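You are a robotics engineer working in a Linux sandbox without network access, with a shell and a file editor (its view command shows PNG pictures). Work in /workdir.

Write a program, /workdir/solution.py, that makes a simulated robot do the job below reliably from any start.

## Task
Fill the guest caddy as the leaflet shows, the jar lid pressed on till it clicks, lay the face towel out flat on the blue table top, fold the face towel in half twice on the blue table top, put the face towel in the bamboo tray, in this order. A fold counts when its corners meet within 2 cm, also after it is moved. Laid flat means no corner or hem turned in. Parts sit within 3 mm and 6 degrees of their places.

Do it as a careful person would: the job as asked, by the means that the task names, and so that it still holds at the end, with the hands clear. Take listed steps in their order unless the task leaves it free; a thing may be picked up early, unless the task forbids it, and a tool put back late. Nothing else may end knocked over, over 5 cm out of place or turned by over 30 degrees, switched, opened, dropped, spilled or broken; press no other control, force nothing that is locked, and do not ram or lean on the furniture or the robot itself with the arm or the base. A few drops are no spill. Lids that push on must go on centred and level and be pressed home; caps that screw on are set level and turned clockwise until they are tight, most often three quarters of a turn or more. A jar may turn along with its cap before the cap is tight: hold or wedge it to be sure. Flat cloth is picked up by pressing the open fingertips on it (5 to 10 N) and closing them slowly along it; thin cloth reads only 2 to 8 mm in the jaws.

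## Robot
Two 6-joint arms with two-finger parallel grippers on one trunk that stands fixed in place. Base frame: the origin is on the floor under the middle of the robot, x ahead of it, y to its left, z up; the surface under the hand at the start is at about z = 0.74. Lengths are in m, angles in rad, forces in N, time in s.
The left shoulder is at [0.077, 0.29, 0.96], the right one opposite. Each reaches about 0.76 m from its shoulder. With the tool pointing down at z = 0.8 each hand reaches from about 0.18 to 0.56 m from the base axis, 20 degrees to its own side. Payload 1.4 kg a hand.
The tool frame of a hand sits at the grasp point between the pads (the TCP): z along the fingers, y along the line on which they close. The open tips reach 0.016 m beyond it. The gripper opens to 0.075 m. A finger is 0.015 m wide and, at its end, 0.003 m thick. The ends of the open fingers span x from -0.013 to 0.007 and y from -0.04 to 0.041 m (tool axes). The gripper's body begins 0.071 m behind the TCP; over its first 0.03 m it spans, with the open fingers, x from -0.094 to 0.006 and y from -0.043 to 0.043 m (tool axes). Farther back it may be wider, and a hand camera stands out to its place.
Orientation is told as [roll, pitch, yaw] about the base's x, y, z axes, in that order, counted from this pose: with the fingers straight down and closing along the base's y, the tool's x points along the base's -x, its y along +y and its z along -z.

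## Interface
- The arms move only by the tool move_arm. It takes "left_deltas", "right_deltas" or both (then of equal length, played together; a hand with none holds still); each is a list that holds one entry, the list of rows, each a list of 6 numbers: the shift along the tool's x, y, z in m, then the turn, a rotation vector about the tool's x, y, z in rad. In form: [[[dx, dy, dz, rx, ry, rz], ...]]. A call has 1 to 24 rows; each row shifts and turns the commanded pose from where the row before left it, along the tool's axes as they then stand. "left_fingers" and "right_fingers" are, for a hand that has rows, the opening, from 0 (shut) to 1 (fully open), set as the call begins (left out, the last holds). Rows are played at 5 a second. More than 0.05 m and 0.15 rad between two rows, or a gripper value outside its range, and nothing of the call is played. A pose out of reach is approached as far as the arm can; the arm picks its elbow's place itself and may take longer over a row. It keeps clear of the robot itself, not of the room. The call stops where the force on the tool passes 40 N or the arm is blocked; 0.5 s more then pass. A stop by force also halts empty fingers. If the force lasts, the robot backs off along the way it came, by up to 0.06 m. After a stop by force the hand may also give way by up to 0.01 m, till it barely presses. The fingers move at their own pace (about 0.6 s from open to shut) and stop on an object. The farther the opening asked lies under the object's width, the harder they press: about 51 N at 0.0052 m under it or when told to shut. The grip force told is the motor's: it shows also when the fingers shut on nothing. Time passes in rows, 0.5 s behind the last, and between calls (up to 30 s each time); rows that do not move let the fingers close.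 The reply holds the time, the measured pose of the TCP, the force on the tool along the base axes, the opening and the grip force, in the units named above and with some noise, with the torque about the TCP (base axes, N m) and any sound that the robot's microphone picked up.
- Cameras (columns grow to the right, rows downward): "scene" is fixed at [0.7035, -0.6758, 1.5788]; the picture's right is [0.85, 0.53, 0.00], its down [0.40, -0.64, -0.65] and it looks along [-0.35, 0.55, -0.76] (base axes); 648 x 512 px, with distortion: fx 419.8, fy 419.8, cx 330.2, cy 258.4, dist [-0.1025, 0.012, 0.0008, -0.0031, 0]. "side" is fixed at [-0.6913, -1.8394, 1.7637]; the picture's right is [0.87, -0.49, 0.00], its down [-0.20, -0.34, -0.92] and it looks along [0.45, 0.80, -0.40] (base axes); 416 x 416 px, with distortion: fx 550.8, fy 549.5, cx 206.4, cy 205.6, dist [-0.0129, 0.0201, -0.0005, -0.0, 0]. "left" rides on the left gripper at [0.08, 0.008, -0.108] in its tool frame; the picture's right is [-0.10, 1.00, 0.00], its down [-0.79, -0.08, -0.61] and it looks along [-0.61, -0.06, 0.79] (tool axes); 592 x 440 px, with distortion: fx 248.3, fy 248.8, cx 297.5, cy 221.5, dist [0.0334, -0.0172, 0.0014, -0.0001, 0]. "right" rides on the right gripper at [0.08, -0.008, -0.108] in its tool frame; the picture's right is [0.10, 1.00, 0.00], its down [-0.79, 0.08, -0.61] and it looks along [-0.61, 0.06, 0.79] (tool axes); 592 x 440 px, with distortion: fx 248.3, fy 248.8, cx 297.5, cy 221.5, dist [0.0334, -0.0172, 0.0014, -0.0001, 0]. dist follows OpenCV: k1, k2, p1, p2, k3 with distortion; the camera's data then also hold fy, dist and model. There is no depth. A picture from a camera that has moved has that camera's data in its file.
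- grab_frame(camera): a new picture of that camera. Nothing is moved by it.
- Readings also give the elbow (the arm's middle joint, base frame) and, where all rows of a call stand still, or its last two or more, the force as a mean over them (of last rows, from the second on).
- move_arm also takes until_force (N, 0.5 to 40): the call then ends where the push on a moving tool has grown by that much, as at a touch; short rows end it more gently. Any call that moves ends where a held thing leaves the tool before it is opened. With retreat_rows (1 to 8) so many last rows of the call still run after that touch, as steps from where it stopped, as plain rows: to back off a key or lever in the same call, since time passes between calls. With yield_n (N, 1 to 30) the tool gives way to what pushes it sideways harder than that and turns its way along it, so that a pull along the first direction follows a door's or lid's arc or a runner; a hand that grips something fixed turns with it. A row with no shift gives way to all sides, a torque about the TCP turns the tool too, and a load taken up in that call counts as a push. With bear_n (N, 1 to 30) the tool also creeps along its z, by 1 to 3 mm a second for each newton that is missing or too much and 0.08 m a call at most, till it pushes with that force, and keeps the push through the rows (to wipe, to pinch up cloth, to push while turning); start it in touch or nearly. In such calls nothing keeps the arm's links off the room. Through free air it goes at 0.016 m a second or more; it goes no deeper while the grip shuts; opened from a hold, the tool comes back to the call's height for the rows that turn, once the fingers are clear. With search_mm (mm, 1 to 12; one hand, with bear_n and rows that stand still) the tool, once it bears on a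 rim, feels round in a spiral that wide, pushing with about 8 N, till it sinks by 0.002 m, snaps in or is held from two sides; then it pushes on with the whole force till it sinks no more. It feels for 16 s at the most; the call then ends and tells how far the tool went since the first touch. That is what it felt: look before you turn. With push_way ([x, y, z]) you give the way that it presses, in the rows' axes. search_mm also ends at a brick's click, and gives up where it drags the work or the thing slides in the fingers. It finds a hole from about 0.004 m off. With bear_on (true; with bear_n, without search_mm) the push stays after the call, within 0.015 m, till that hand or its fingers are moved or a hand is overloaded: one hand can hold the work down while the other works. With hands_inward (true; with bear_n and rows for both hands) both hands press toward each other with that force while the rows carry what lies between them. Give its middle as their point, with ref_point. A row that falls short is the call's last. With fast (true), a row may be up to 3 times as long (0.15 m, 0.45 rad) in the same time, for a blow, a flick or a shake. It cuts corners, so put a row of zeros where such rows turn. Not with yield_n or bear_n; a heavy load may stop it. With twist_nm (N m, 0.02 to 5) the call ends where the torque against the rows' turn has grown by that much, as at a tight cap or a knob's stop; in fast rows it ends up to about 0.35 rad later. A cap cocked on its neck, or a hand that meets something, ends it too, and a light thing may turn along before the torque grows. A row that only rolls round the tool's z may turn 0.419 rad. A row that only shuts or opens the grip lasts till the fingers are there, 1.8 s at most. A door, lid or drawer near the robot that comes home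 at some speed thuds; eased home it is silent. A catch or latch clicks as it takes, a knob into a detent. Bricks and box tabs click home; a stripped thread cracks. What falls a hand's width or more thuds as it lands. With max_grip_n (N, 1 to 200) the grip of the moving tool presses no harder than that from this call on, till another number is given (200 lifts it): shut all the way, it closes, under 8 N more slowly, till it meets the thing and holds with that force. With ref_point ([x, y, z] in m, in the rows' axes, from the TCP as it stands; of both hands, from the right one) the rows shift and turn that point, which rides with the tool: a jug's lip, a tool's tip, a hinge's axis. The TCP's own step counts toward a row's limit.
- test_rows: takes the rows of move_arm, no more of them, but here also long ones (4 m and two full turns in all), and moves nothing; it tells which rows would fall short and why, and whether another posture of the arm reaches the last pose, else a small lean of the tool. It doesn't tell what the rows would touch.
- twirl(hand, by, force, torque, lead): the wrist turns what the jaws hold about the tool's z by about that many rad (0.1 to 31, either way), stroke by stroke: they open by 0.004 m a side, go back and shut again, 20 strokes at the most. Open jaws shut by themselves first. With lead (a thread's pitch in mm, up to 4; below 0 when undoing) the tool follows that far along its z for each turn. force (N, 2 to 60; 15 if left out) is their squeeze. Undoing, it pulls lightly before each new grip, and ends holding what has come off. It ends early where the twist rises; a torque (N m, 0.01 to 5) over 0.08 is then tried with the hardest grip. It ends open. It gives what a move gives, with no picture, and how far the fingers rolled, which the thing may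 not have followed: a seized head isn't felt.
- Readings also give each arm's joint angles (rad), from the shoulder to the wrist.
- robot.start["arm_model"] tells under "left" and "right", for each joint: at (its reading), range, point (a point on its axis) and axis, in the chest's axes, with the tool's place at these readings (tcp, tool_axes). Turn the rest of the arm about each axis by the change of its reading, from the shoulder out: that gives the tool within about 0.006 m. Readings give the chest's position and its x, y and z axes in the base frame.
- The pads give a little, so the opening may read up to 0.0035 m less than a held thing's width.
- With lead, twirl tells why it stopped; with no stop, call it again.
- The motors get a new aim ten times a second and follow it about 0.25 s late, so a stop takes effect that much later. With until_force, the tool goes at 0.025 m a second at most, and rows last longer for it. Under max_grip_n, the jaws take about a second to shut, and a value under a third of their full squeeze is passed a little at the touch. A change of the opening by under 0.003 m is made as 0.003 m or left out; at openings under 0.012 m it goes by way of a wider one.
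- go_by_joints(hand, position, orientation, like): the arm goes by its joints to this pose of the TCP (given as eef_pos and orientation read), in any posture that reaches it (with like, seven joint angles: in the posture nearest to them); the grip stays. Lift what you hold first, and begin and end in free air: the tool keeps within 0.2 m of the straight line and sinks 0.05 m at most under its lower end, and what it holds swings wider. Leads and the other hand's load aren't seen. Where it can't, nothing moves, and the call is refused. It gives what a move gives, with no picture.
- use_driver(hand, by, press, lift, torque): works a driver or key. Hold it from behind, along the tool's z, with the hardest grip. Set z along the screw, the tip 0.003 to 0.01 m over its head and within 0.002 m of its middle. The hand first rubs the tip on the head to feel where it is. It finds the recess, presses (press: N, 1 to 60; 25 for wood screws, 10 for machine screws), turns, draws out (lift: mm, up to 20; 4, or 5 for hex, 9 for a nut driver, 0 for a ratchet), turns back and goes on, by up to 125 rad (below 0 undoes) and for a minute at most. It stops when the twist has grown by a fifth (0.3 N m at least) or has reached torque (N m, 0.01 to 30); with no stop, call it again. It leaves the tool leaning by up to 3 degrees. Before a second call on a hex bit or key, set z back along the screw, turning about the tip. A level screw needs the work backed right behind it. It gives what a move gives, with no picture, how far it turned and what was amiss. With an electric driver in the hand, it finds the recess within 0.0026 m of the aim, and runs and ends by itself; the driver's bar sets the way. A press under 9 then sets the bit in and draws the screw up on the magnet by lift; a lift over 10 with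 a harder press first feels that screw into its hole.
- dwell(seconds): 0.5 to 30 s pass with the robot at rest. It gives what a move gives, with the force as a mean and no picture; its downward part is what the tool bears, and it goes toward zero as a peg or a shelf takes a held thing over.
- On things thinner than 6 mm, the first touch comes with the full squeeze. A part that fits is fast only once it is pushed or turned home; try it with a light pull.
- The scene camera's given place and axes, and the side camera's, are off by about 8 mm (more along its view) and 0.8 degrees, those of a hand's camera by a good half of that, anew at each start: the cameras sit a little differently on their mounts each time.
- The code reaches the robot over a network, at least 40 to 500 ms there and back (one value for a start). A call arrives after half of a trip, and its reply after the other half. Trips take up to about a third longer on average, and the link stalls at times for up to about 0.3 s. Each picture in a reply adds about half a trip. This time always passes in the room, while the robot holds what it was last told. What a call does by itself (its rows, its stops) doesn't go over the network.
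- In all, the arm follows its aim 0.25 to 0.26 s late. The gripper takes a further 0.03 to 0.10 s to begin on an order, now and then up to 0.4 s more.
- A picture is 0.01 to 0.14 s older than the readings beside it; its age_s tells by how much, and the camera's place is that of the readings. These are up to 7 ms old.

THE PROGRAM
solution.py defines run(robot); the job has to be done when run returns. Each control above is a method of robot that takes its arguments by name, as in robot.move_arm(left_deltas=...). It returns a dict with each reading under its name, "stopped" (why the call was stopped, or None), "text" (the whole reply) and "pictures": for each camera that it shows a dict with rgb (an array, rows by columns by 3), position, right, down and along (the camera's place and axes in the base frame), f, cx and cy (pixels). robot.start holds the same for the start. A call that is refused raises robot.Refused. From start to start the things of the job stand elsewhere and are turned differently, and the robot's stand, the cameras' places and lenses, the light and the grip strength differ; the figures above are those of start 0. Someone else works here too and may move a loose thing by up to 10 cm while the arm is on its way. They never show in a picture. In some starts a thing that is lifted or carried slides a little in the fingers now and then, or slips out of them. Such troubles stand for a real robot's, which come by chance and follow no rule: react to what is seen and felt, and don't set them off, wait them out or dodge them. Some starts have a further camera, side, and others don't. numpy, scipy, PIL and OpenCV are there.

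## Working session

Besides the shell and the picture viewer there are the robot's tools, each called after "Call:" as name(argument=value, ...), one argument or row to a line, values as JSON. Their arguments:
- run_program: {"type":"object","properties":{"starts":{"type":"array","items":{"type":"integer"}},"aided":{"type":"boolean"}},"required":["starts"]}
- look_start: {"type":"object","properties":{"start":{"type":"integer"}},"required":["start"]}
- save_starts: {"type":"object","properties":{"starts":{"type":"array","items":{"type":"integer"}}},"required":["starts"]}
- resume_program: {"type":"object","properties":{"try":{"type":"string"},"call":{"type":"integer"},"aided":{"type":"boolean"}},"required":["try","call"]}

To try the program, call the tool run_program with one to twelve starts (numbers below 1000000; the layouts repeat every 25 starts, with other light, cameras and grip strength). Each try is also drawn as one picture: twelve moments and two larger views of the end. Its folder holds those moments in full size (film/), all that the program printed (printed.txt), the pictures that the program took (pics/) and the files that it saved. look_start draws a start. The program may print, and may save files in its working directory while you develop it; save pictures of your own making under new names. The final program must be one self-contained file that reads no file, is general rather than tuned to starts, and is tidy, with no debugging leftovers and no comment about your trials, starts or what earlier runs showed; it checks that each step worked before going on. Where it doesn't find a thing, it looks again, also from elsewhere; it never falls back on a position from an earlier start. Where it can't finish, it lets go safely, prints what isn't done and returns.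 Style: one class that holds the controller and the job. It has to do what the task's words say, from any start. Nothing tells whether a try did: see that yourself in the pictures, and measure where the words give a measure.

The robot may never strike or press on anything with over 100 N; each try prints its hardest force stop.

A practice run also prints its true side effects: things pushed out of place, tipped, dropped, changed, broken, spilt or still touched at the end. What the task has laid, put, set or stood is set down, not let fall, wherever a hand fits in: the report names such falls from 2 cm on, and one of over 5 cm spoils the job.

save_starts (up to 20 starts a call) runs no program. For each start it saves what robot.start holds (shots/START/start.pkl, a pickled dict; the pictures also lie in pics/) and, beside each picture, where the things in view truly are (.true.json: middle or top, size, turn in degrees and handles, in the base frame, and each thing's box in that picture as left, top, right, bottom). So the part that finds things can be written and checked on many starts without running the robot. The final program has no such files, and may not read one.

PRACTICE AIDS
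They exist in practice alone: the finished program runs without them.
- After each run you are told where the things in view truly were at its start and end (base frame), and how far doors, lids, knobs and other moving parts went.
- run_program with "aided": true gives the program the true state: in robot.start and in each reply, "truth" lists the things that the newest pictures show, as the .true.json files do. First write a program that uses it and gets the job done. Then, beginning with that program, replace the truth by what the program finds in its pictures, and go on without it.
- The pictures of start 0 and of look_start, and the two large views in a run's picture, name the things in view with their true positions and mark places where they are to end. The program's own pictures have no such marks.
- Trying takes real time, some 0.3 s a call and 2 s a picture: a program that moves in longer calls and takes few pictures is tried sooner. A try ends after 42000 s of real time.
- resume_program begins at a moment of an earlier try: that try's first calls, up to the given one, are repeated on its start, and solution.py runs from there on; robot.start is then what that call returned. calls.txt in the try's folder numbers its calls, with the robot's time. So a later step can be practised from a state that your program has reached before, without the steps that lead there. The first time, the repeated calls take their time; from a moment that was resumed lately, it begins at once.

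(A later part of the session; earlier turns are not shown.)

```bash
cd /workdir/dev; cat > x25.py <<'E'
# whole jobs and towel cycles with randomised slants and scoops
T_END = 1350
RNG = [None]
def pick(*v): return v[RNG[0].integers(len(v))]
_see2 = GuestCaddyJob.see_towel
def see_towel(J, *a):
    if _T[0] > T_END + 130 * (STEP[0] in ('f1', 'f2', 'tray')): raise SystemError('limit')
    return _see2(J, *a)
GuestCaddyJob.see_towel = see_towel
def new_slant():
    global SLANT
    SLANT, OFF_MIDDLE['right'] = pick((0.055, 0.002), (0.11, 0.002), (0.055, 0.002), (0.11, 0.002), (0.0, 0.0105)); log('VARIANT slant', SLANT, OFF_MIDDLE['right'])
_f1, _lf, _scoop, _pit = GuestCaddyJob.fold_once, GuestCaddyJob.lift_folded, GuestCaddyJob.scoop, GuestCaddyJob.put_in_tray
def fold_once(J, *a):
    r = _f1(J, *a); new_slant(); return r
def lift_folded(J, *a):
    k = pick((0.052, 0.45, 0.026), (0.054, 0.43, 0.034)); log('VARIANT lift', k)
    return _lf(J, *a, *k)
def scoop(J, spot, inward, *a):
    r = _scoop(J, spot, inward, *a); log('BITE', im([r @ inward, r @ turned_left(inward)]), 'pitch', spot.attitude[1], 'corner', im(spot.corners[0].xy)); return r
def put_in_tray(J, *a):
    r = _pit(J, *a)
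    with suppress(Trouble):
        J.travel({'right': J.aloft('right', [at(r[1] + [0.02, 0.02], CLOTH + 0.07)], [np.array([J.bearing('right', r[1]), 0.0, 0.0])])[0]}, OPENING); J.look('right'); log('TRAYVIEW'); rel(J, 'view.end')
    return r
GuestCaddyJob.fold_once, GuestCaddyJob.lift_folded, GuestCaddyJob.scoop, GuestCaddyJob.put_in_tray = fold_once, lift_folded, scoop, put_in_tray
def main(robot):
    n = start_number(robot); LIMIT[0] = 100; RNG[0] = np.random.default_rng(n); new_slant()
    if n % 25 in (1, 6, 15):
        J = towel_job(robot)
    else:
        J = GuestCaddyJob(robot); J.look_around()
        for name in SEATS: J.seat_part(name)
        log('PARTS', [n + in_seat(J, n)[1:] for n in SEATS])
    while True:
        J.do_towel(); rel(J, 'END')
        if _T[0] > T_END - 250: break
        with suppress(Trouble):
            cloth = J.see_towel(J.things['tray'].p[:2] + ring(0.1, 0.1, 0.0, 0.0, 4)[:, :2], STORED.level)
            J.shake_out(cloth, J.towel_place(), cloth.middle + [0.1, 0.1], DEEP)
    J.park(*HANDS)
run = tapped(main)
E
python - <<'E'
from ed import edit
edit('dev/xw.py',("even_out='even', ",""),("h.doubt), 1) for h in hems(cl)[:3]]","h.doubt), 1) for h in sorted(hems(cl), key=lambda h: h.doubt)[:3]]"),
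("o.take.attitude[:2].round(2).tolist(), o.put","o.take.attitude.round(2).tolist(), o.put"))
edit('dev/t_dry.py',("J.even_out,",""),(" if f!=J.even_out else old+.02*unit(old[0]-old[1])",""))
edit('dev/lk.py',("for k,h in enumerate(hems(cl)[:2])","for k,h in enumerate(sorted(hems(cl),key=lambda h:h.doubt)[:2])"),("J.arms=ARMS;","J.arms=ARMS; vars(J).setdefault('tried',[]);"))
edit('dev/lib.py',("H=hems(cl)[:2]","H=sorted(hems(cl),key=lambda h:h.doubt)[:2]"))
E
(python t_dry.py 1 3 5 7 12 14 > /tmp/a0.txt 2>&1 &); python t_dry.py 6 15 17 18 19 21 22 2>&1 | cut -c1-170; sleep 3; cut -c1-170 /tmp/a0.txt; cat smoke.py
```

```text
6 front 0.205 near [0.29 0.1 ] [ 0.29 -0.19]
    fold_once l p0.3 r p0.3 r3:0.3 [0.70 -0.70] l8:0.1 gap 0.087 rows 97 cpu 3.8
    fold_agai r p0.45 [0.75] gap 0.164 rows 71 cpu 1.7
    put_in_tr r p0.0 r0:0.1 r1:0.2 [0.50] gap 0.400 rows 95 cpu 1.8
15 front 0.155 near [0.28 0.12] [ 0.28 -0.17]
    fold_once l pNone l pNone l pNone l pNone l pNone l pNone l pNone l pNone l p0.3 r p0.3 r3:0.3 [0.70 -0.70] l8:0.1 gap 0.067 rows 94 cpu 2.5
    fold_agai r p0.45 [0.85] gap 0.164 rows 71 cpu 1.7
    put_in_tr r p0.0 r0:0.1 r1:0.2 [0.50] gap 0.400 rows 95 cpu 1.9
17 front 0.155 near [0.28 0.02] [ 0.28 -0.28]
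    fold_once l pNone l pNone l pNone l p0.3 r p0.3 l2:0.1 r7:0.1 [0.70 -0.60] r9:0.1 gap 0.063 rows 90 cpu 2.2
    fold_agai r p0.15 [0.75] gap 0.260 rows 69 cpu 1.3
    put_in_tr r p0.0 [0.50] gap 0.456 rows 92 cpu 1.8
18 front 0.155 near [ 0.28 -0.03] [ 0.28 -0.33]
    fold_once l pNone l pNone l pNone l p0.3 r p0.3 l2:0.3 r7:0.2 [0.70 -0.50] r9:0.1 gap 0.078 rows 89 cpu 2.4
    fold_agai r p0.15 [0.75] gap 0.300 rows 67 cpu 1.5
    put_in_tr r p0.0 [0.50] gap 0.489 rows 91 cpu 1.5
19 front 0.305 near [ 0.34 -0.03] [ 0.34 -0.33]
    fold_once l p0.45 r p0.3 l2:0.3 [0.70 -0.70] r9:0.1 gap 0.078 rows 86 cpu 2.1
    fold_agai r p0.0 [0.75] r3:0.1 gap 0.348 rows 67 cpu 1.2
    put_in_tr r p0.0 r2:0.2 [0.50] gap 0.494 rows 96 cpu 1.8
21 front 0.255 near [0.29 0.16] [ 0.29 -0.13]
    fold_once l p0.3 r p0.3 r3:0.3 [0.70 -0.70] l8:0.1 gap 0.070 rows 92 cpu 2.0
    fold_agai r p0.45 [0.75] gap 0.164 rows 71 cpu 1.3
    put_in_tr r p0.0 r0:0.1 r1:0.2 [0.50] gap 0.400 rows 95 cpu 1.7
22 front 0.305 near [0.34 0.02] [ 0.34 -0.28]
    fold_once l p0.3 r p0.3 l2:0.3 r7:0.1 [0.70 -0.60] r9:0.1 gap 0.088 rows 88 cpu 2.2
    fold_agai r p0.15 [0.75] gap 0.313 rows 68 cpu 1.2
    put_in_tr r p0.0 r2:0.2 [0.50] gap 0.489 rows 96 cpu 1.6
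1 front 0.255 near [0.29 0.01] [ 0.29 -0.28]
    fold_once l p0.3 r p0.3 l2:0.3 r7:0.2 [0.70 -0.50] r9:0.1 gap 0.048 rows 87 cpu 2.2
    fold_agai r p0.0 [0.75] gap 0.304 rows 67 cpu 1.5
    put_in_tr r p0.0 [0.50] gap 0.489 rows 92 cpu 1.9
3 front 0.155 near [0.3 0.1] [ 0.27 -0.19]
    fold_once l p0.3 r p0.3 r3:0.3 [0.70 -0.70] l8:0.1 gap 0.062 rows 95 cpu 2.3
    fold_agai r p0.45 [0.85] gap 0.164 rows 71 cpu 1.6
    put_in_tr r p0.0 r0:0.1 r1:0.2 [0.50] gap 0.400 rows 95 cpu 1.9
5 front 0.305 near [0.34 0.12] [ 0.34 -0.18]
    fold_once l p0.3 r p0.3 l2:0.1 r3:0.2 [0.70 -0.70] gap 0.088 rows 89 cpu 2.2
    fold_agai r p0.45 [0.75] gap 0.210 rows 70 cpu 1.4
    put_in_tr r p0.0 r0:0.1 r1:0.1 [0.50] gap 0.443 rows 93 cpu 1.8
7 front 0.205 near [ 0.24 -0.04] [ 0.24 -0.33]
    fold_once l p0.3 r p0.3 l2:0.3 r7:0.1 [0.70 -0.60] r9:0.3 gap 0.089 rows 95 cpu 3.7
    fold_agai r p0.0 [0.75] r3:0.1 gap 0.335 rows 66 cpu 1.2
    put_in_tr r p0.0 [0.50] gap 0.494 rows 93 cpu 1.6
12 front 0.205 near [0.24 0.16] [ 0.24 -0.13]
    fold_once l p0.3 r p0.3 r3:0.3 [0.70 -0.70] l8:0.1 gap 0.069 rows 95 cpu 2.1
    fold_agai r p0.45 [0.75] gap 0.164 rows 71 cpu 1.4
    put_in_tr r p0.0 r0:0.1 r1:0.2 [0.50] gap 0.400 rows 95 cpu 1.7
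14 front 0.255 near [ 0.29 -0.03] [ 0.29 -0.33]
    fold_once l p0.3 r p0.3 l2:0.3 r7:0.1 [0.70 -0.60] r9:0.3 gap 0.089 rows 89 cpu 2.3
    fold_agai r p0.0 [0.75] r3:0.1 gap 0.336 rows 66 cpu 1.1
    put_in_tr r p0.0 r2:0.1 [0.50] gap 0.494 rows 95 cpu 1.6
import sys,os,pickle,cv2,numpy as np
D=pickle.load(open('/workdir/runs/%s/log.pkl'%(sys.argv[1] if len(sys.argv)>1 else '015_start1'),'rb'))
os.makedirs('/tmp/smoke_start1',exist_ok=True); os.chdir('/tmp/smoke_start1')
for n,kw,rr in D['calls']:
    for p in (rr.get('pictures') or {}).values(): p['rgb']=cv2.imdecode(p['rgb'],1)
class R:
    Refused=RuntimeError; start=D['start']; i=0; n=0
    def __getattr__(s,name):
        def call(**kw):
            s.n+=1
            if s.n>int(sys.argv[2] if len(sys.argv)>2 else 45): raise SystemError('smoke done')
            j=next(j for j in range(s.i,len(D['calls'])) if D['calls'][j][0]==name and D['calls'][j][1].get('camera')==kw.get('camera'))
            if kw.get('camera')!='scene': s.i=j+1
            return D['calls'][j][2]
        return call
g={}; exec(compile(open('/workdir/solution.py').read(),'solution.py','exec'),g); g['run'](R())
print(os.popen('cut -c1-170 log.txt | grep -v "^  " | tail -12').read())
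```

```bash
cd /workdir; ls; ls dev | head -150; wc -l src/*.py; ls runs | tail -15
```

```text
__pycache__
dev
pics
runs
shots
solution.py
src
start0
view
base.py
build.sh
cam.py
colstat.py
drops.py
e1.py
e2.py
e3.py
ed.py
errm.py
f1p.py
f2.py
firsts.py
fits.pkl
folds.py
harness.py
hp.py
lays.py
ld.py
lg.sh
lib.py
lk.py
looks_052.pkl
looks_053.pkl
looks_054.pkl
looks_055.pkl
mk_held.py
mk_looks.py
mk_tab.py
montage.py
pics.py
rs.py
see.sh
seq.sh
sights.py
sim.py
smoke.py
snaps.sh
spy.py
src_050
src_054
src_055
src_old_api
stack.py
t_a.py
t_arms.py
t_ch.py
t_cl.py
t_cl2.py
t_cor.py
t_dry.py
t_err.py
t_f1.py
t_f2.py
t_f3.py
t_fall.py
t_filt.py
t_fing.py
t_flat.py
t_flat2.py
t_flip.py
t_fric.py
t_full.py
t_h3.py
t_half.py
t_half2.py
t_half3.py
t_hang.py
t_heap.py
t_held.py
t_held2.py
t_held3.py
t_held4.py
t_hv.py
t_js.py
t_kp.py
t_lab.py
t_lag.py
t_lag2.py
t_lag3.py
t_lay.py
t_lay2.py
t_lays.py
t_leaf.py
t_looks.py
t_low.py
t_miss.py
t_near.py
t_ov.py
t_own.py
t_pe.py
t_pin.py
t_pj.py
t_plan.py
t_plan2.py
t_plan3.py
t_press.py
t_put.py
t_qc.py
t_raw.py
t_res.py
t_ridge.py
t_right.py
t_room.py
t_sc.py
t_scoop.py
t_seat.py
t_self.py
t_self2.py
t_self3.py
t_sh2.py
t_sh3.py
t_shape.py
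t_side.py
t_slip.py
t_stack.py
t_steps.py
t_tm.py
t_top.py
t_tp.py
t_tr.py
t_tr2.py
t_trial.py
t_trial2.py
t_ts.py
t_tw.py
t_two.py
t_why.py
tt.py
v0.py
x1.py
x10.py
x11.py
x12.py
x13.py
x14.py
x2.py
x20.py
x21.py
x22.py
x23.py
x24.py
x25.py
x3.py
x4.py
x5.py
x6.py
x7.py
x8.py
x9.py
    28 src/00_head.py
   139 src/10_geom.py
   117 src/20_shapes.py
   318 src/30_vision.py
   230 src/35_cloth.py
   123 src/37_body.py
   217 src/50_core.py
   130 src/55_move.py
   138 src/57_plan.py
   133 src/60_find.py
   327 src/65_parts.py
   534 src/70_towel.py
    30 src/90_job.py
  2464 total
054_start215
054_start226
054_start231
055_start153
055_start155
055_start167
055_start169
055_start170
055_start172
055_start240
055_start251
055_start256
055_start265
055_start276
055_start281
```

```bash
cd /workdir; cat src/70_towel.py
```

```text
    # ------------------------------------------------------------------------ handling cloth

    def see_towel(self, points, z=CLOTH):
        """The towel's whole outline, from as many places as that takes; it is expected at points."""
        views, cloth = [], None
        for hand in ("right", "left") * 3:
            wider = points + 0.02 * unit(points - points.mean(0))
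            self.park(OTHER[hand])
            self.travel({hand: self.vantage(hand, np.insert(wider, 2, TABLE, 1))}, OPENING)
            views.append(self.look(hand))
            cloth = cloth_outline(views, z)
            if cloth is None:
                points = self.towel_place() + [0.03, 0.15 * (len(views) % 3 - 1)]
            elif cloth.seen.mean() < 0.985:
                beyond = cloth.points[~cloth.seen][::5]
                points = np.vstack([beyond + 0.02 * unit(beyond - cloth.middle), cloth.points[::60]])
            elif len(views) < 2 and all(neat_corners(cloth, lie) is None for lie in (FLAT, HALF, QUARTER)):
                points = cloth.points[::20]
            else:
                break
        if cloth is None:
            raise Trouble("cannot find the towel")
        low, high = cloth.points.min(0), cloth.points.max(0)
        self.heap = solid(at((low + high) / 2, TABLE), np.eye(3), (*(high - low) / 2, 0.04))
        return cloth

    def towel_place(self):
        """Corners of the freest square for the flat towel: near left, near right, far right and
        far left."""
        solids, best = self.solids(), (-np.inf, None)
        columns = [Record(**{**vars(box), "half": box.half + 0.1 * UP}) for box in solids]
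        square = TOWEL / 2 * np.array([[-1, 1], [-1, -1], [1, -1], [1, 1]])
        sheet = block(square[1:3, 0] + [0.0, DRAG / 2], square[2:, 1], (0.0, 0.0), 0.02)
        camera = block((-0.025, 0.045), (0.21, 0.26), (0.075, 0.075))   # as the left side is taken
        shoulders = np.array([self.arms[hand].points[0, :2] for hand in HANDS + HANDS[::-1]])
        edge = self.table_front or self.things["tray"].p[0] - SHAPES["tray"].size[0]
        front = max(edge + 0.01, STAND.half[0] + 0.03)
        wanted = [0.025 if box is self.leaflet else 0.02 + 1.3 * box.half[2] for box in solids]
        for x, y, yaw in product(front + np.arange(0.15, 0.24, 0.005), np.arange(-0.3, 0.15, 0.007),
                                 (0.0, -0.1, 0.1, -0.2)):
            turn = np.array([[1.0, -SLANT, 0.0], [0.0, 1.0, 0.0], UP]) @ yawed(yaw).T
            corners = square @ turn[:2, :2] + [x, y]
            far = norm(corners - shoulders).max()
            near = corners[:, 0].min()
            value = min(near - front, 0.022) + 0.15 * min(near, 0.28) - 0.4 * max(far - 0.62, 0.0) \
                - 0.01 * far - 0.04 * abs(yaw)
            if value > best[0]:
                room = gaps(sheet @ turn + [x, y, CLOTH], columns)
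                value -= (0.4 * np.maximum(wanted - room, 0) + 2 * np.maximum(0.008 - room, 0)).sum()
                value -= 0.5 * max(0.01 - gaps(camera @ turn + [x, y, CLOTH], solids).min(), 0)
                best = max(best, (value, corners), key=lambda option: option[0])
        return best[1]

    def tip(self, hand):
        p, axes = self.pose(hand)
        return p + axes @ TIP

    def attitude(self, hand):
        """Yaw, pitch and roll of a hand."""
        p, axes = self.pose(hand)
        yaw, roll, back = Rotation.from_matrix(axes @ DOWN).as_euler("ZXY")
        return np.array([self.facing(hand, p, yaw), -back, roll])

    def facing(self, hand, p, yaw):
        """The same yaw, counted within half a turn of the arm's bearing."""
        return self.bearing(hand, p) + wrap(yaw - self.bearing(hand, p))

    def off_tray(self, points):
        """How far each of the points lies outside the tray's rim."""
        tray = self.things["tray"]
        return np.abs((points - tray.p[:2]) @ tray.axes[:2, :2]).max(1) - SHAPES["tray"].size[0]

    def astride_rim(self, pose, opening):
        """Whether the tray's rim would be between the ends of the open fingers, or under one."""
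        p, axes = pose
        off = self.off_tray((p + axes @ TIP + np.outer([-0.5, 0.5], opening * axes[:, 1]))[:, :2])
        return off.min() < 0.007 and off.max() > -0.017

    def spot(self, hand, corners, tip, yaw, rolls=(0.0,), opening=PINCH, pitches=PITCHES, but=()):
        """The fingers' ends at a place by some corners, the hand as upright as can be; or None."""
        yaw = self.facing(hand, tip, yaw)
        for lean, pitch, roll in sorted((abs(pitch) + 4 * abs(roll), pitch, roll)
                                        for pitch, roll in product(pitches, rolls)):
            pose = tip_at(tip, tool_axes(yaw, pitch, roll))
            if not self.astride_rim(pose, opening + 0.008) \
                    and self.room(hand, pose, opening, 0.04, self.solids(*but)) > 0.006:
                return Record(corners=[Record(**vars(corner)) for corner in corners], tip=tip,
                              attitude=np.array([yaw, pitch, roll]),
                              cost=lean + 0.1 * abs(yaw - self.bearing(hand, tip)))
        return None

    def aloft(self, hand, tips, attitudes):
        """Poses with the fingers' ends at the tips, leaning where the arm needs it."""
        def pose(i, lean):
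            across = turned_left(unit(tips[i][:2] - self.arms[hand].points[0, :2]))
            return tip_at(tips[i], rot(-lean * at(across, 0.0)) @ tool_axes(*attitudes[i]))

        def least_lean(i):
            leans = sorted(np.arange(-0.6, 1.5, 0.1), key=abs)
            for solids in (self.solids("tray"), []):
                for lean in leans:
                    if self.room(hand, pose(i, lean), 0.01, 0.0, solids) > 0.005:
                        return lean
            return 0.0

        leans = np.array([least_lean(i) for i in range(len(tips))])
        slope = 0.1 * np.abs(np.arange(len(tips))[:, None] - np.arange(len(tips)))
        leans = np.maximum((leans - slope).max(1), 0.0) + np.minimum((leans + slope).min(1), 0.0)
        return [pose(i, lean) for i, lean in enumerate(leans)]

    def carry(self, lines, attitudes, step, **options):
        """Takes the fingers' ends along lines of as many points, in step with each other, while
        each hand turns evenly to an attitude."""
        lines = {hand: np.array([self.tip(hand), *line]) for hand, line in lines.items()}
        turns = {hand: (self.attitude(hand), attitudes[hand]) for hand in lines}
        run = np.cumsum([0.0, *np.max([norm(np.diff(line, axis=0)) for line in lines.values()], 0)])
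        count = max(run[-1] / step, *(norm(last - first) / 0.12 for first, last in turns.values()))
        shares = np.linspace(0.0, 1.0, int(count) + 2)[1:]
        stop = self.move({hand: self.aloft(
            hand, np.column_stack([np.interp(shares * run[-1], run, values) for values in line.T]),
            turns[hand][0] + np.outer(shares, turns[hand][1] - turns[hand][0]))
            for hand, line in lines.items()}, step=0.07, **options)
        if stop:
            raise Trouble(stop)

    def sight(self, spots, finder, opening=PINCH):
        """Looks at the spots' corners from just above, and moves the spots along with them."""
        for _ in range(2):
            self.travel({hand: self.aloft(
                hand, [at(np.mean([c.xy + INSET * c.inward for c in spot.corners], 0), CLOTH + 0.055)],
                [spot.attitude * [1, 1, 0]])[0] for hand, spot in spots.items()}, opening)
            moved = 0.0
            for hand, spot in spots.items():
                view, shifts = self.look(hand), []
                for corner in spot.corners:
                    with suppress(Trouble):
                        shifts.append(finder(view, corner) - corner.xy)
                if not shifts:
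                    raise Trouble("the towel is not where it was seen")
                agree = norm(shifts[0] - shifts[-1]) < 0.018
                shift = np.mean(shifts, 0) if agree else min(shifts, key=norm)
                spot.tip, moved = spot.tip + at(shift, 0.0), max(moved, norm(shift))
                for corner in spot.corners:
                    corner.xy = corner.xy + shift
            if moved < 0.015:
                break

    def press_on(self, poses, opening, force, over):
        """Sets open fingers down at poses, from a well found place so high over them."""
        if any(self.astride_rim(pose, opening) for pose in poses.values()):
            raise Trouble("the towel is too close to the tray's rim")
        self.move({hand: [raised(pose, 0.04), raised(pose, over)] for hand, pose in poses.items()},
                  step=0.02, fingers=dict.fromkeys(poses, opening))
        for hand, pose in poses.items():
            self.settle(hand, raised(pose, over), 0.0015, 2)
        stop = self.move({hand: [pose] for hand, pose in poses.items()}, step=0.008, press=force,
                         rest=1)
        if stop:
            raise Trouble(stop)

    def holds_cloth(self, hand, layers=1):
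        return SQUEEZED[layers] < self.reading[hand + "_opening"] < 0.02

    def pinch(self, spots, finder=near_corner, tries=3, opening=PINCH):
        """Presses the open fingers on the cloth and shuts them; after a miss, farther in."""
        for _ in range(tries):
            self.sight(spots, finder, opening)
            poses = {hand: pose_of(spot) for hand, spot in spots.items()}
            self.press_on(poses, opening, 6.0, 0.03)
            self.grip(dict.fromkeys(spots, 0.0), max_grip_n=50.0)
            self.move({hand: [raised(pose, 0.015)] for hand, pose in poses.items()}, step=0.01)
            spots = {hand: spot for hand, spot in spots.items() if not self.holds_cloth(hand)}
            if not spots:
                return
            self.withdraw(spots)
            for spot in spots.values():
                spot.tip = spot.tip + at(0.006 * np.mean([c.inward for c in spot.corners], 0), 0.0)
        raise Trouble("missed the towel")

    def edge_spot(self, corner, inward, along, roll, opening):
        """Where the right hand begins to scoop an edge that runs along a way from a corner: the
        hand leans, so that one finger stands on the table outside and the other on the cloth."""
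        tip = at(corner + 0.05 * along + (opening / 2 * np.cos(roll) - 0.008) * inward,
                 TABLE + opening / 2 * abs(np.sin(roll)))
        spot = self.spot("right", [Record(xy=corner, inward=unit(inward + along))], tip,
                         heading(np.sign(roll) * inward) - np.pi / 2, [roll], opening, but=["tray"])
        if spot is None:
            raise Trouble("no way to take the towel's edge")
        self.park("left")
        return spot

    def scoop(self, spot, inward, layers, opening, depth):
        """The right hand takes all layers at an edge: its lower finger slides so deep under them
        as the fingers shut.  Gives the way from the spot's corner to the fingers."""
        hand, thickness = "right", LAYER * layers
        self.sight({hand: spot}, partial(square_corner, z=TABLE + thickness / 2 + 0.002), OPENING)
        p, axes = pose_of(spot)
        self.press_on({hand: (p, axes)}, opening, 7.0, thickness + 0.004)
        lower = p - (opening / 2 - 0.002) * np.sign(spot.attitude[2]) * axes[:, 1]
        q = reach(self.true_arm(hand), lower + at((depth + 0.008) * inward, 0.8 * thickness - 0.002),
                  axes)[0]
        way = q + self.give(hand, q, -7.0 * UP) - self.aims[hand]
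        stop = self.play({hand: self.aims[hand] + np.outer([0.4, 0.8, 1.0, 1.0, 1.0], way)},
                         {hand: 0.0}, max_grip_n=50.0)
        if stop or not self.holds_cloth(hand, layers):
            self.let_slip({hand: -(depth + 0.008) * inward}, 0.8 * opening)
            raise Trouble(stop or "missed a layer of the towel")
        return self.tip(hand)[:2] - spot.corners[0].xy

    def let_slip(self, outwards, opening=0.03):
        """Opens the fingers a little and draws them off the cloth, so far outwards and then up."""
        self.grip(dict.fromkeys(outwards, opening), rows=2)
        self.carry({hand: [self.tip(hand) + at(share * way, rise)
                           for share, rise in ((0.45, 0.003), (1.0, 0.015), (1.3, 0.06))]
                    for hand, way in outwards.items()},
                   {hand: self.attitude(hand) for hand in outwards}, 0.009)

    def withdraw(self, hands):
        """Opens the fingers and lifts the hands clear of the cloth."""
        self.grip(dict.fromkeys(hands, PINCH), rows=2)
        self.move({hand: [self.lifted(hand, self.pose(hand), 0.84)] for hand in hands}, step=0.02)

    def put_cloth_down(self, square, ends=HANDS):
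        """Draws out over the square what still hangs from the hands, and lets go of it; ends
        tells which hand goes to the near left corner and which to the near right."""
        hanging = [hand for hand in HANDS if self.holds_cloth(hand) and self.tip(hand)[2] > TABLE + 0.04]
        lines, ahead = {}, unit(square[3] - square[0])
        for hand, corner in zip(ends, corners_of(square)):
            # Cloth that hangs from one corner is drawn on the slant, which squares one of its hems.
            way, most = (ahead, 0.24) if len(hanging) > 1 else (1.13 * corner.inward - 0.2 * ahead, 0.34)
            xy, z = corner.xy + 0.04 * corner.inward, self.tip(hand)[2]
            far = next((far for far in np.arange(min(z - TABLE, most), 0.0, -0.02)
                        if norm(xy + far * way - self.arms[hand].points[0, :2]) < 0.68), 0.0)
            lines[hand] = [at(xy + far * way, z), at(xy, TABLE + 0.02)]
        with suppress(Trouble):
            if hanging:
                self.carry({hand: lines[hand] for hand in hanging},
                           {hand: self.attitude(hand) * [1, 0, 0] for hand in hanging}, 0.02)
        with suppress(Trouble):
            self.withdraw(HANDS)

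    # ------------------------------------------------------------------------ spreading the towel

    def take_spot(self, hand, corner, twist, inset=INSET, but=()):
        tip = at(corner.xy + inset * corner.inward, CLOTH)
        yaw = heading(corner.inward) + SIDE[hand] * twist
        rolls = np.sign(np.sin(self.bearing(hand, tip) - yaw)) * np.array([0.0, 0.12, 0.24])
        return self.spot(hand, [corner], tip, yaw, rolls, but=but)

    def put_spot(self, hand, corner, twist):
        """Where a hand that took a corner with this twist has it just above its place."""
        yaw = heading(corner.inward) + SIDE[hand] * twist
        shutting = yawed(yaw)[:2, 1]
        across = np.sign(shutting @ corner.inward) * shutting
        tip = at(corner.xy + (INSET + 0.003) * corner.inward + BITE * across, TABLE + 0.015)
        spot = self.spot(hand, [corner], tip, yaw, opening=0.025)
        return spot and Record(**vars(spot), outward=-0.018 * across)

    def pair(self, options):
        """The cheapest of each hand's options that keep the arms apart on their way; or None."""
< truncated lines 262-283 >
...t_spot(hand, goal, twist)
                    if put:
                        cost *= max(1.0, end.turn / 1.6)
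                        options[hand].append(Record(take=take, put=put,
                                                    cost=cost + take.cost + put.cost + 0.3 * over))
            plans.append(self.pair(options))
        return min(filter(None, plans), key=plan_cost, default=None)

    def best_lay(self, found, square):
        """The plan for the hem that is the surest and the easiest to take; or None."""
        best = (4.0, None)
        for hem in found[:6]:
            plan = hem.doubt < best[0] - 0.2 and self.plan_lay(hem, square)
            if plan and hem.doubt + 0.4 * plan_cost(plan) < best[0]:
                best = hem.doubt + 0.4 * plan_cost(plan), plan
        return best[1]

    def lay(self, plan, square):
        """Lifts the towel by a hem till it hangs, and draws it out on the table towards the robot."""
        takes, puts = ({hand: getattr(plan[hand], end) for hand in HANDS} for end in ("take", "put"))
        ahead = unit(square[3] - square[0])
        lengths = {hand: (square[3] - puts[hand].tip[:2]) @ ahead for hand in HANDS}

        def over(hand, far, height):
            return at(puts[hand].tip[:2] + far * ahead, TABLE + height)

        beyond = next((far for far in np.arange(DRAG + 0.025, 0.02, -0.01) if all(
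            norm((over(hand, lengths[hand] + far, 0.0) - self.arms[hand].points[0])[:2]) < 0.695
            for hand in HANDS)), 0.02)
        self.pinch(takes)
        lines = swung([self.tip(hand) for hand in HANDS], [over(hand, 0.12, 0.0) for hand in HANDS],
                      (0.0, 0.3, 0.65, 1.0))
        tops = {hand: np.array([(self.bearing(hand, over(hand, 0.3, 0.0)) + 2 * put.attitude[0]) / 3,
                                0.0, 0.0]) for hand, put in puts.items()}
        self.carry({hand: [*map(at, line, TABLE + np.array([0.06, 0.11, 0.15, 0.19])),
                           over(hand, 0.2, 0.33), over(hand, lengths[hand] + beyond, 0.31)]
                    for hand, line in zip(HANDS, lines)}, tops, 0.025, rest=6)
        self.carry({hand: [over(hand, *station) for station in (
            (length + beyond, length + 0.025), (length + beyond - 0.005, length + 0.01),
            (length + beyond - 0.105, length - 0.035), (0.05, 0.04), (0.02, 0.02), (0.0, 0.015))]
            for hand, length in lengths.items()}, {hand: puts[hand].attitude for hand in HANDS}, 0.02)
        self.let_slip({hand: put.outward for hand, put in puts.items()})

    def tug(self, corners, square, height, inset=INSET + 0.004, end=None):
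        """Lifts the towel so high by the first of the corners that a hand can take, and draws it
        to an end of the square's near side, by default that hand's own.  Gives that hand."""
        for corner in corners:
            hands = sorted(HANDS, key=lambda hand: norm(self.arms[hand].points[0, :2] - corner.xy))
            takes = [(take.cost + TWISTS[twist] + hands.index(hand), hand, take)
                     for hand, twist in product(hands, TWISTS)
                     if (take := self.take_spot(hand, corner, twist, inset, ["tray"]))]
            if takes:
                _, hand, take = min(takes, key=lambda option: option[0])
                self.tried.append(corner.xy)
                self.park(OTHER[hand])
                self.pinch({hand: take})
                xy, middle = self.tip(hand)[:2], square.mean(0)
                yaw = self.bearing(hand, middle) if height > 0.1 else take.attitude[0]
                self.carry({hand: [at(xy + share * height * (middle - xy), TABLE + rise * height)
                                   for share, rise in ((0.8, 0.4), (2.0, 1.0))]},
                           {hand: np.array([yaw, 0.0, 0.0])}, 0.025)
                self.put_cloth_down(square, HANDS[::1 if end in (None, hand) else -1])
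                return hand
        raise Trouble("no way to take the towel")

    def times_tried(self, xy):
        return sum(norm(xy - place) < 0.04 for place in self.tried)

    def shake_out(self, cloth, square, avoided, inset=INSET + 0.004):
        """Lets the towel hang from a corner that lies far from a place, and draws it out anew."""
        corners = cloth_corners(cloth) + [Record(xy=xy, inward=unit(cloth.middle - xy), doubt=3.0)
                                          for xy in cloth.points[::80]]
        corners.sort(key=lambda c: c.doubt + 2 * self.times_tried(c.xy) - 10 * norm(c.xy - avoided))
        self.tried = [self.tip(self.tug(corners, square, 0.36, inset))[:2]]

    def spread_out(self, cloth, square):
        """One step towards a flat towel: lays it out by a hem, draws in a hem that is too far off,
        or shakes it out by the end that trailed, which is a true corner as a rule."""
        share, found = cloth.area / TOWEL ** 2, hems(cloth)
        for hem in found:   # what has left the towel far from flat was rather a crease than a hem
            hem.doubt += self.times_tried(hem.middle) * np.interp(share, [0.8, 0.93], [2.1, 0.25])
        found.sort(key=lambda hem: hem.doubt)
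        near = [hem for hem in found[:2] if hem.doubt < 2.0
                and unit(hem.ends[1].xy - hem.ends[0].xy) @ unit(square[1] - square[0]) > 0.5]
        plan = self.best_lay(found, square)
        if plan:
            self.tried.append(np.mean([plan[hand].take.corners[0].xy for hand in HANDS], 0))
            self.lay(plan, square)
            self.tried += 2 * [square[:2].mean(0)]
        elif near:
            self.tried.append(near[0].middle)
            hand, corner = max(zip(HANDS, near[0].ends),
                               key=lambda end: norm(self.arms[end[0]].points[0, :2] - end[1].xy))
            self.tug([corner], square, 0.05, end=hand)
        elif len(self.tried) > 2 and share < 0.56:   # it lies doubled
            self.shake_out(cloth, square, self.tried[-1], DEEP)
        else:
            self.shake_out(cloth, square, self.tried[-1] if self.tried else cloth.middle)

    # ------------------------------------------------------------------------ folding the towel

    def crease_place(self, square):
        """The middle of the first crease and the way from there to the hems: close to the tray,
        and turned where the right hand needs that to get round the left end."""
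        rim = self.things["tray"].p[1] + SHAPES["tray"].size[1]
        ahead = yawed(np.clip(2.5 * (rim + 0.34), 0.0, 0.3))[:2, 0]
        corner = [max(square[:2, 0].min(), STAND.half[0] + 0.15) + TOWEL * ahead[1],
                  max(rim + 0.045 - 0.075 * ahead[1], -0.36)]
        return corner + TOWEL / 2 * turned_left(ahead), ahead

    def side_spot(self, hand, near, far, inward):
        """Where a hand draws up a ridge across the middle of the side between two corners."""
        middle, away = (near.xy + far.xy) / 2, unit(far.xy - near.xy)
        ends = [Record(xy=middle + sign * 0.151 * away, inward=end.inward)
                for sign, end in ((-1, near), (1, far))]
        for inset, twist in SIDE_HOLDS:
            spot = self.spot(hand, ends, at(middle + OFF_MIDDLE[hand] * away + inset * inward, CLOTH),
                             heading(inward) + twist, pitches=(0.3, 0.45, 0.6, 0.7))
            if spot:
                return spot
        raise Trouble("no way to take the towel's side")

    def fold_once(self, flat, square):
        """Both hands lift the towel by the middles of its sides and lay it down doubled, its
        crease towards the robot.  Gives the corners where it is to be expected."""
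        corners, across = corners_of(flat), leftwards(flat)
        spots = {"left": self.side_spot("left", corners[0], corners[3], -across),
                 "right": self.side_spot("right", corners[1], corners[2], across)}
        self.pinch(spots, square_corner, 1, 0.04)
        if any(self.reading[hand + "_opening"] > 0.0065 for hand in HANDS):
            raise Trouble("the towel is pleated between the fingers")
        span = norm(self.tip("left") - self.tip("right"))
        crease, ahead = self.crease_place(square)
        left = turned_left(ahead)

        def along(*stations):
            return {hand: [at(crease + SIDE[hand] * span / 2 * left + far * ahead, TABLE + height)
                           for far, height in stations] for hand in HANDS}

        def leaning(roll):
            return {hand: np.array([heading(ahead) - SIDE[hand] * np.pi / 2, spot.attitude[1],
                                    SIDE[hand] * roll]) for hand, spot in spots.items()}

        lines = swung([self.tip(hand) for hand in HANDS],
                      [line[0] for line in along((0.235, 0.0)).values()], (0.0, 0.0, 0.3, 0.65, 1.0))
        self.carry({hand: [*map(at, line, TABLE + np.array([0.06, 0.15, 0.165, 0.165, 0.165]))]
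                    for hand, line in zip(HANDS, lines)}, leaning(0.2), 0.015, rest=6)
        self.carry(along((0.225, 0.15), (0.155, 0.118), (0.118, 0.1)), leaning(0.55), 0.012)
        self.carry(along((0.058, 0.045), (0.03, 0.024), (0.005, 0.016)), leaning(0.7), 0.012)
        self.let_slip({hand: -0.025 * ahead + SIDE[hand] * 0.012 * left for hand in HANDS})
        return crease + TOWEL / 2 * np.array([left, -left, ahead - left, ahead + left])

    def fold_again(self, half, square):
        """The right hand turns the left half of the doubled towel over onto the right half."""
        hand, left, opening = "right", leftwards(half), 0.048
        ahead = -turned_left(left)
        spot = self.edge_spot(half[3], -left, -ahead, -0.25, opening)
        bite, beside = self.scoop(spot, -left, 2, opening, 0.044) @ np.array([-left, ahead]).T
        goal, start = Record(xy=half[2], inward=unit(left - ahead)), self.tip(hand)

        def arc(shares):
            end = at(goal.xy + (beside + 0.001) * ahead + 0.017 * left, TABLE + 0.02)
            return [start + share * (end - start) + 0.095 * np.sin(np.pi * share) * UP
                    for share in shares]

        def leaning(roll):
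            return {hand: np.array([*spot.attitude[:2], roll])}

        put_roll = next((roll for roll in np.arange(0.85, 0.35, -0.1) if self.room(
            hand, tip_at(arc([1.0])[0], tool_axes(*leaning(roll)[hand])), 0.024, 0.0,
            self.solids()) > 0.003), 0.35)
        self.carry({hand: arc(np.linspace(0.05, 0.5, 10))}, leaning(0.25), 0.015)
        goal.xy = square_corner(self.look(hand), goal, HALF.level)
        self.carry({hand: arc(np.linspace(0.55, 1.0, 10))}, leaning(put_roll), 0.012)
        self.let_slip({hand: -(bite + 0.004) * left}, 0.024)
        return goal.xy + TOWEL / 2 * np.array([left - ahead, -ahead, 0 * ahead, left])

    def lift_folded(self, quarter, opening=0.052, roll=0.45, depth=0.026):
        """Lifts the folded towel by its open side.  Gives how far from the edges of its free corner
        the fingers hold it, and the hand's pitch."""
        hand, left = "right", leftwards(quarter)
        spot = self.edge_spot(quarter[2], left, turned_left(left), roll, opening)
        bite, beside = self.scoop(spot, left, 4, opening, depth) @ np.array([left, turned_left(left)]).T
        line = [self.tip(hand) + at(far * left, height) for far, height in
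                ((0.0, 0.0), (0.02, 0.06), (0.07, 0.16 - bite), (0.09, 0.2 - bite))]
        self.carry({hand: line[1:]}, {hand: spot.attitude * [1, 1, 0.5]}, 0.015)
        if not self.holds_cloth(hand, 4):
            self.carry({hand: line[2::-1]}, {hand: spot.attitude}, 0.015)
            self.let_slip({hand: -(bite + 0.006) * left})
            raise Trouble("lost a layer of the towel")
        return bite, beside, spot.attitude[1]

    def put_in_tray(self, quarter, square):
        """Draws the folded towel out in the tray, its open side towards the robot."""
        hand, above = "right", self.things["tray"].p + [-0.07, 0.0, 0.22]
        self.travel({hand: self.lifted(hand, (above, tool_axes(0.0, 0.1)), 0.0)}, OPENING)
        if "tray" not in self.look(hand).landmarks:
            del self.things["tray"]
            self.find(["tray"], [hand])
        bite, beside, pitch = self.lift_folded(quarter)
        tray, hanging = self.things["tray"], 0.15 - bite
        ahead = yawed(wrap(heading(tray.axes[:, 0]), np.pi / 2))[:2, 0]
        end = tray.p[:2] + (bite - 0.084) * ahead + (beside - 0.074) * turned_left(ahead)

        def lead(stations, roll, step, **options):
            self.carry({hand: [at(end + share * hanging * ahead, TABLE + height)
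                               for share, height in stations]},
                       {hand: np.array([heading(ahead) - np.pi / 2, pitch, roll])}, step, **options)

        lead([(1.12, hanging + 0.06)], 0.3, 0.02, rest=3)
        lead([(1.12, hanging + 0.03), (0.87, 0.92 * hanging), (0.38, 0.48 * hanging), (0.13, 0.035),
              (0.0, 0.027)], 0.5, 0.012)
        self.let_slip({hand: -(bite + 0.002) * ahead})
        return tray.p[:2] + 0.085 * np.array([[-1, 1], [-1, -1], [1, -1], [1, 1]])

    def in_place(self, cloth, lie, slack):
        """Whether the towel is in the tray when stored, and else wholly on the table."""
        off = self.off_tray(cloth.points)
        if lie is STORED:
            return off.max() < 0.003 + slack
        overhang = (self.table_front or 0.0) - cloth.points[:, 0].min()
        return max(overhang - 0.005, -off.min()) < 4 * slack + 0.01 * (lie is not FLAT)

    def do_towel(self):
        """Looks after each step whether the towel lies as it should.  A step that has left it as it
        was is tried again; where it has come to lie otherwise, all begins anew."""
        steps = (self.fold_once, self.fold_again, self.put_in_tray)
        square = self.towel_place()
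        points, done, tries = square + [0.04, 0.0], 0, 0
        for look in range(60):
            lie, slack = (FLAT, HALF, QUARTER, STORED)[done], 0.0002 * max(look - 25, 0)
            try:
                cloth = self.see_towel(points, lie.level)
                points, corners = cloth.points[::20], neat_corners(cloth, lie, slack)
                if corners is not None and self.in_place(cloth, lie, slack) and tries < 4:
                    if lie is STORED:
                        return
                    tries, self.tried = tries + 1, []
                    points = steps[done](corners, square)
                    done, tries = done + 1, 0
                    continue
                points = square = self.towel_place()
                done, tries = 0, 0
                if lie is FLAT:
                    self.spread_out(cloth, square)
                else:   # by the corner at which its layers are free
                    self.shake_out(cloth, square, cloth.middle + [0.1 if lie is STORED else -0.1, 0.1],
                                   DEEP)
            except Trouble as trouble:
                print("Towel:", trouble)
                self.put_cloth_down(square)
        raise Trouble("the towel is not folded and in the tray")
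```

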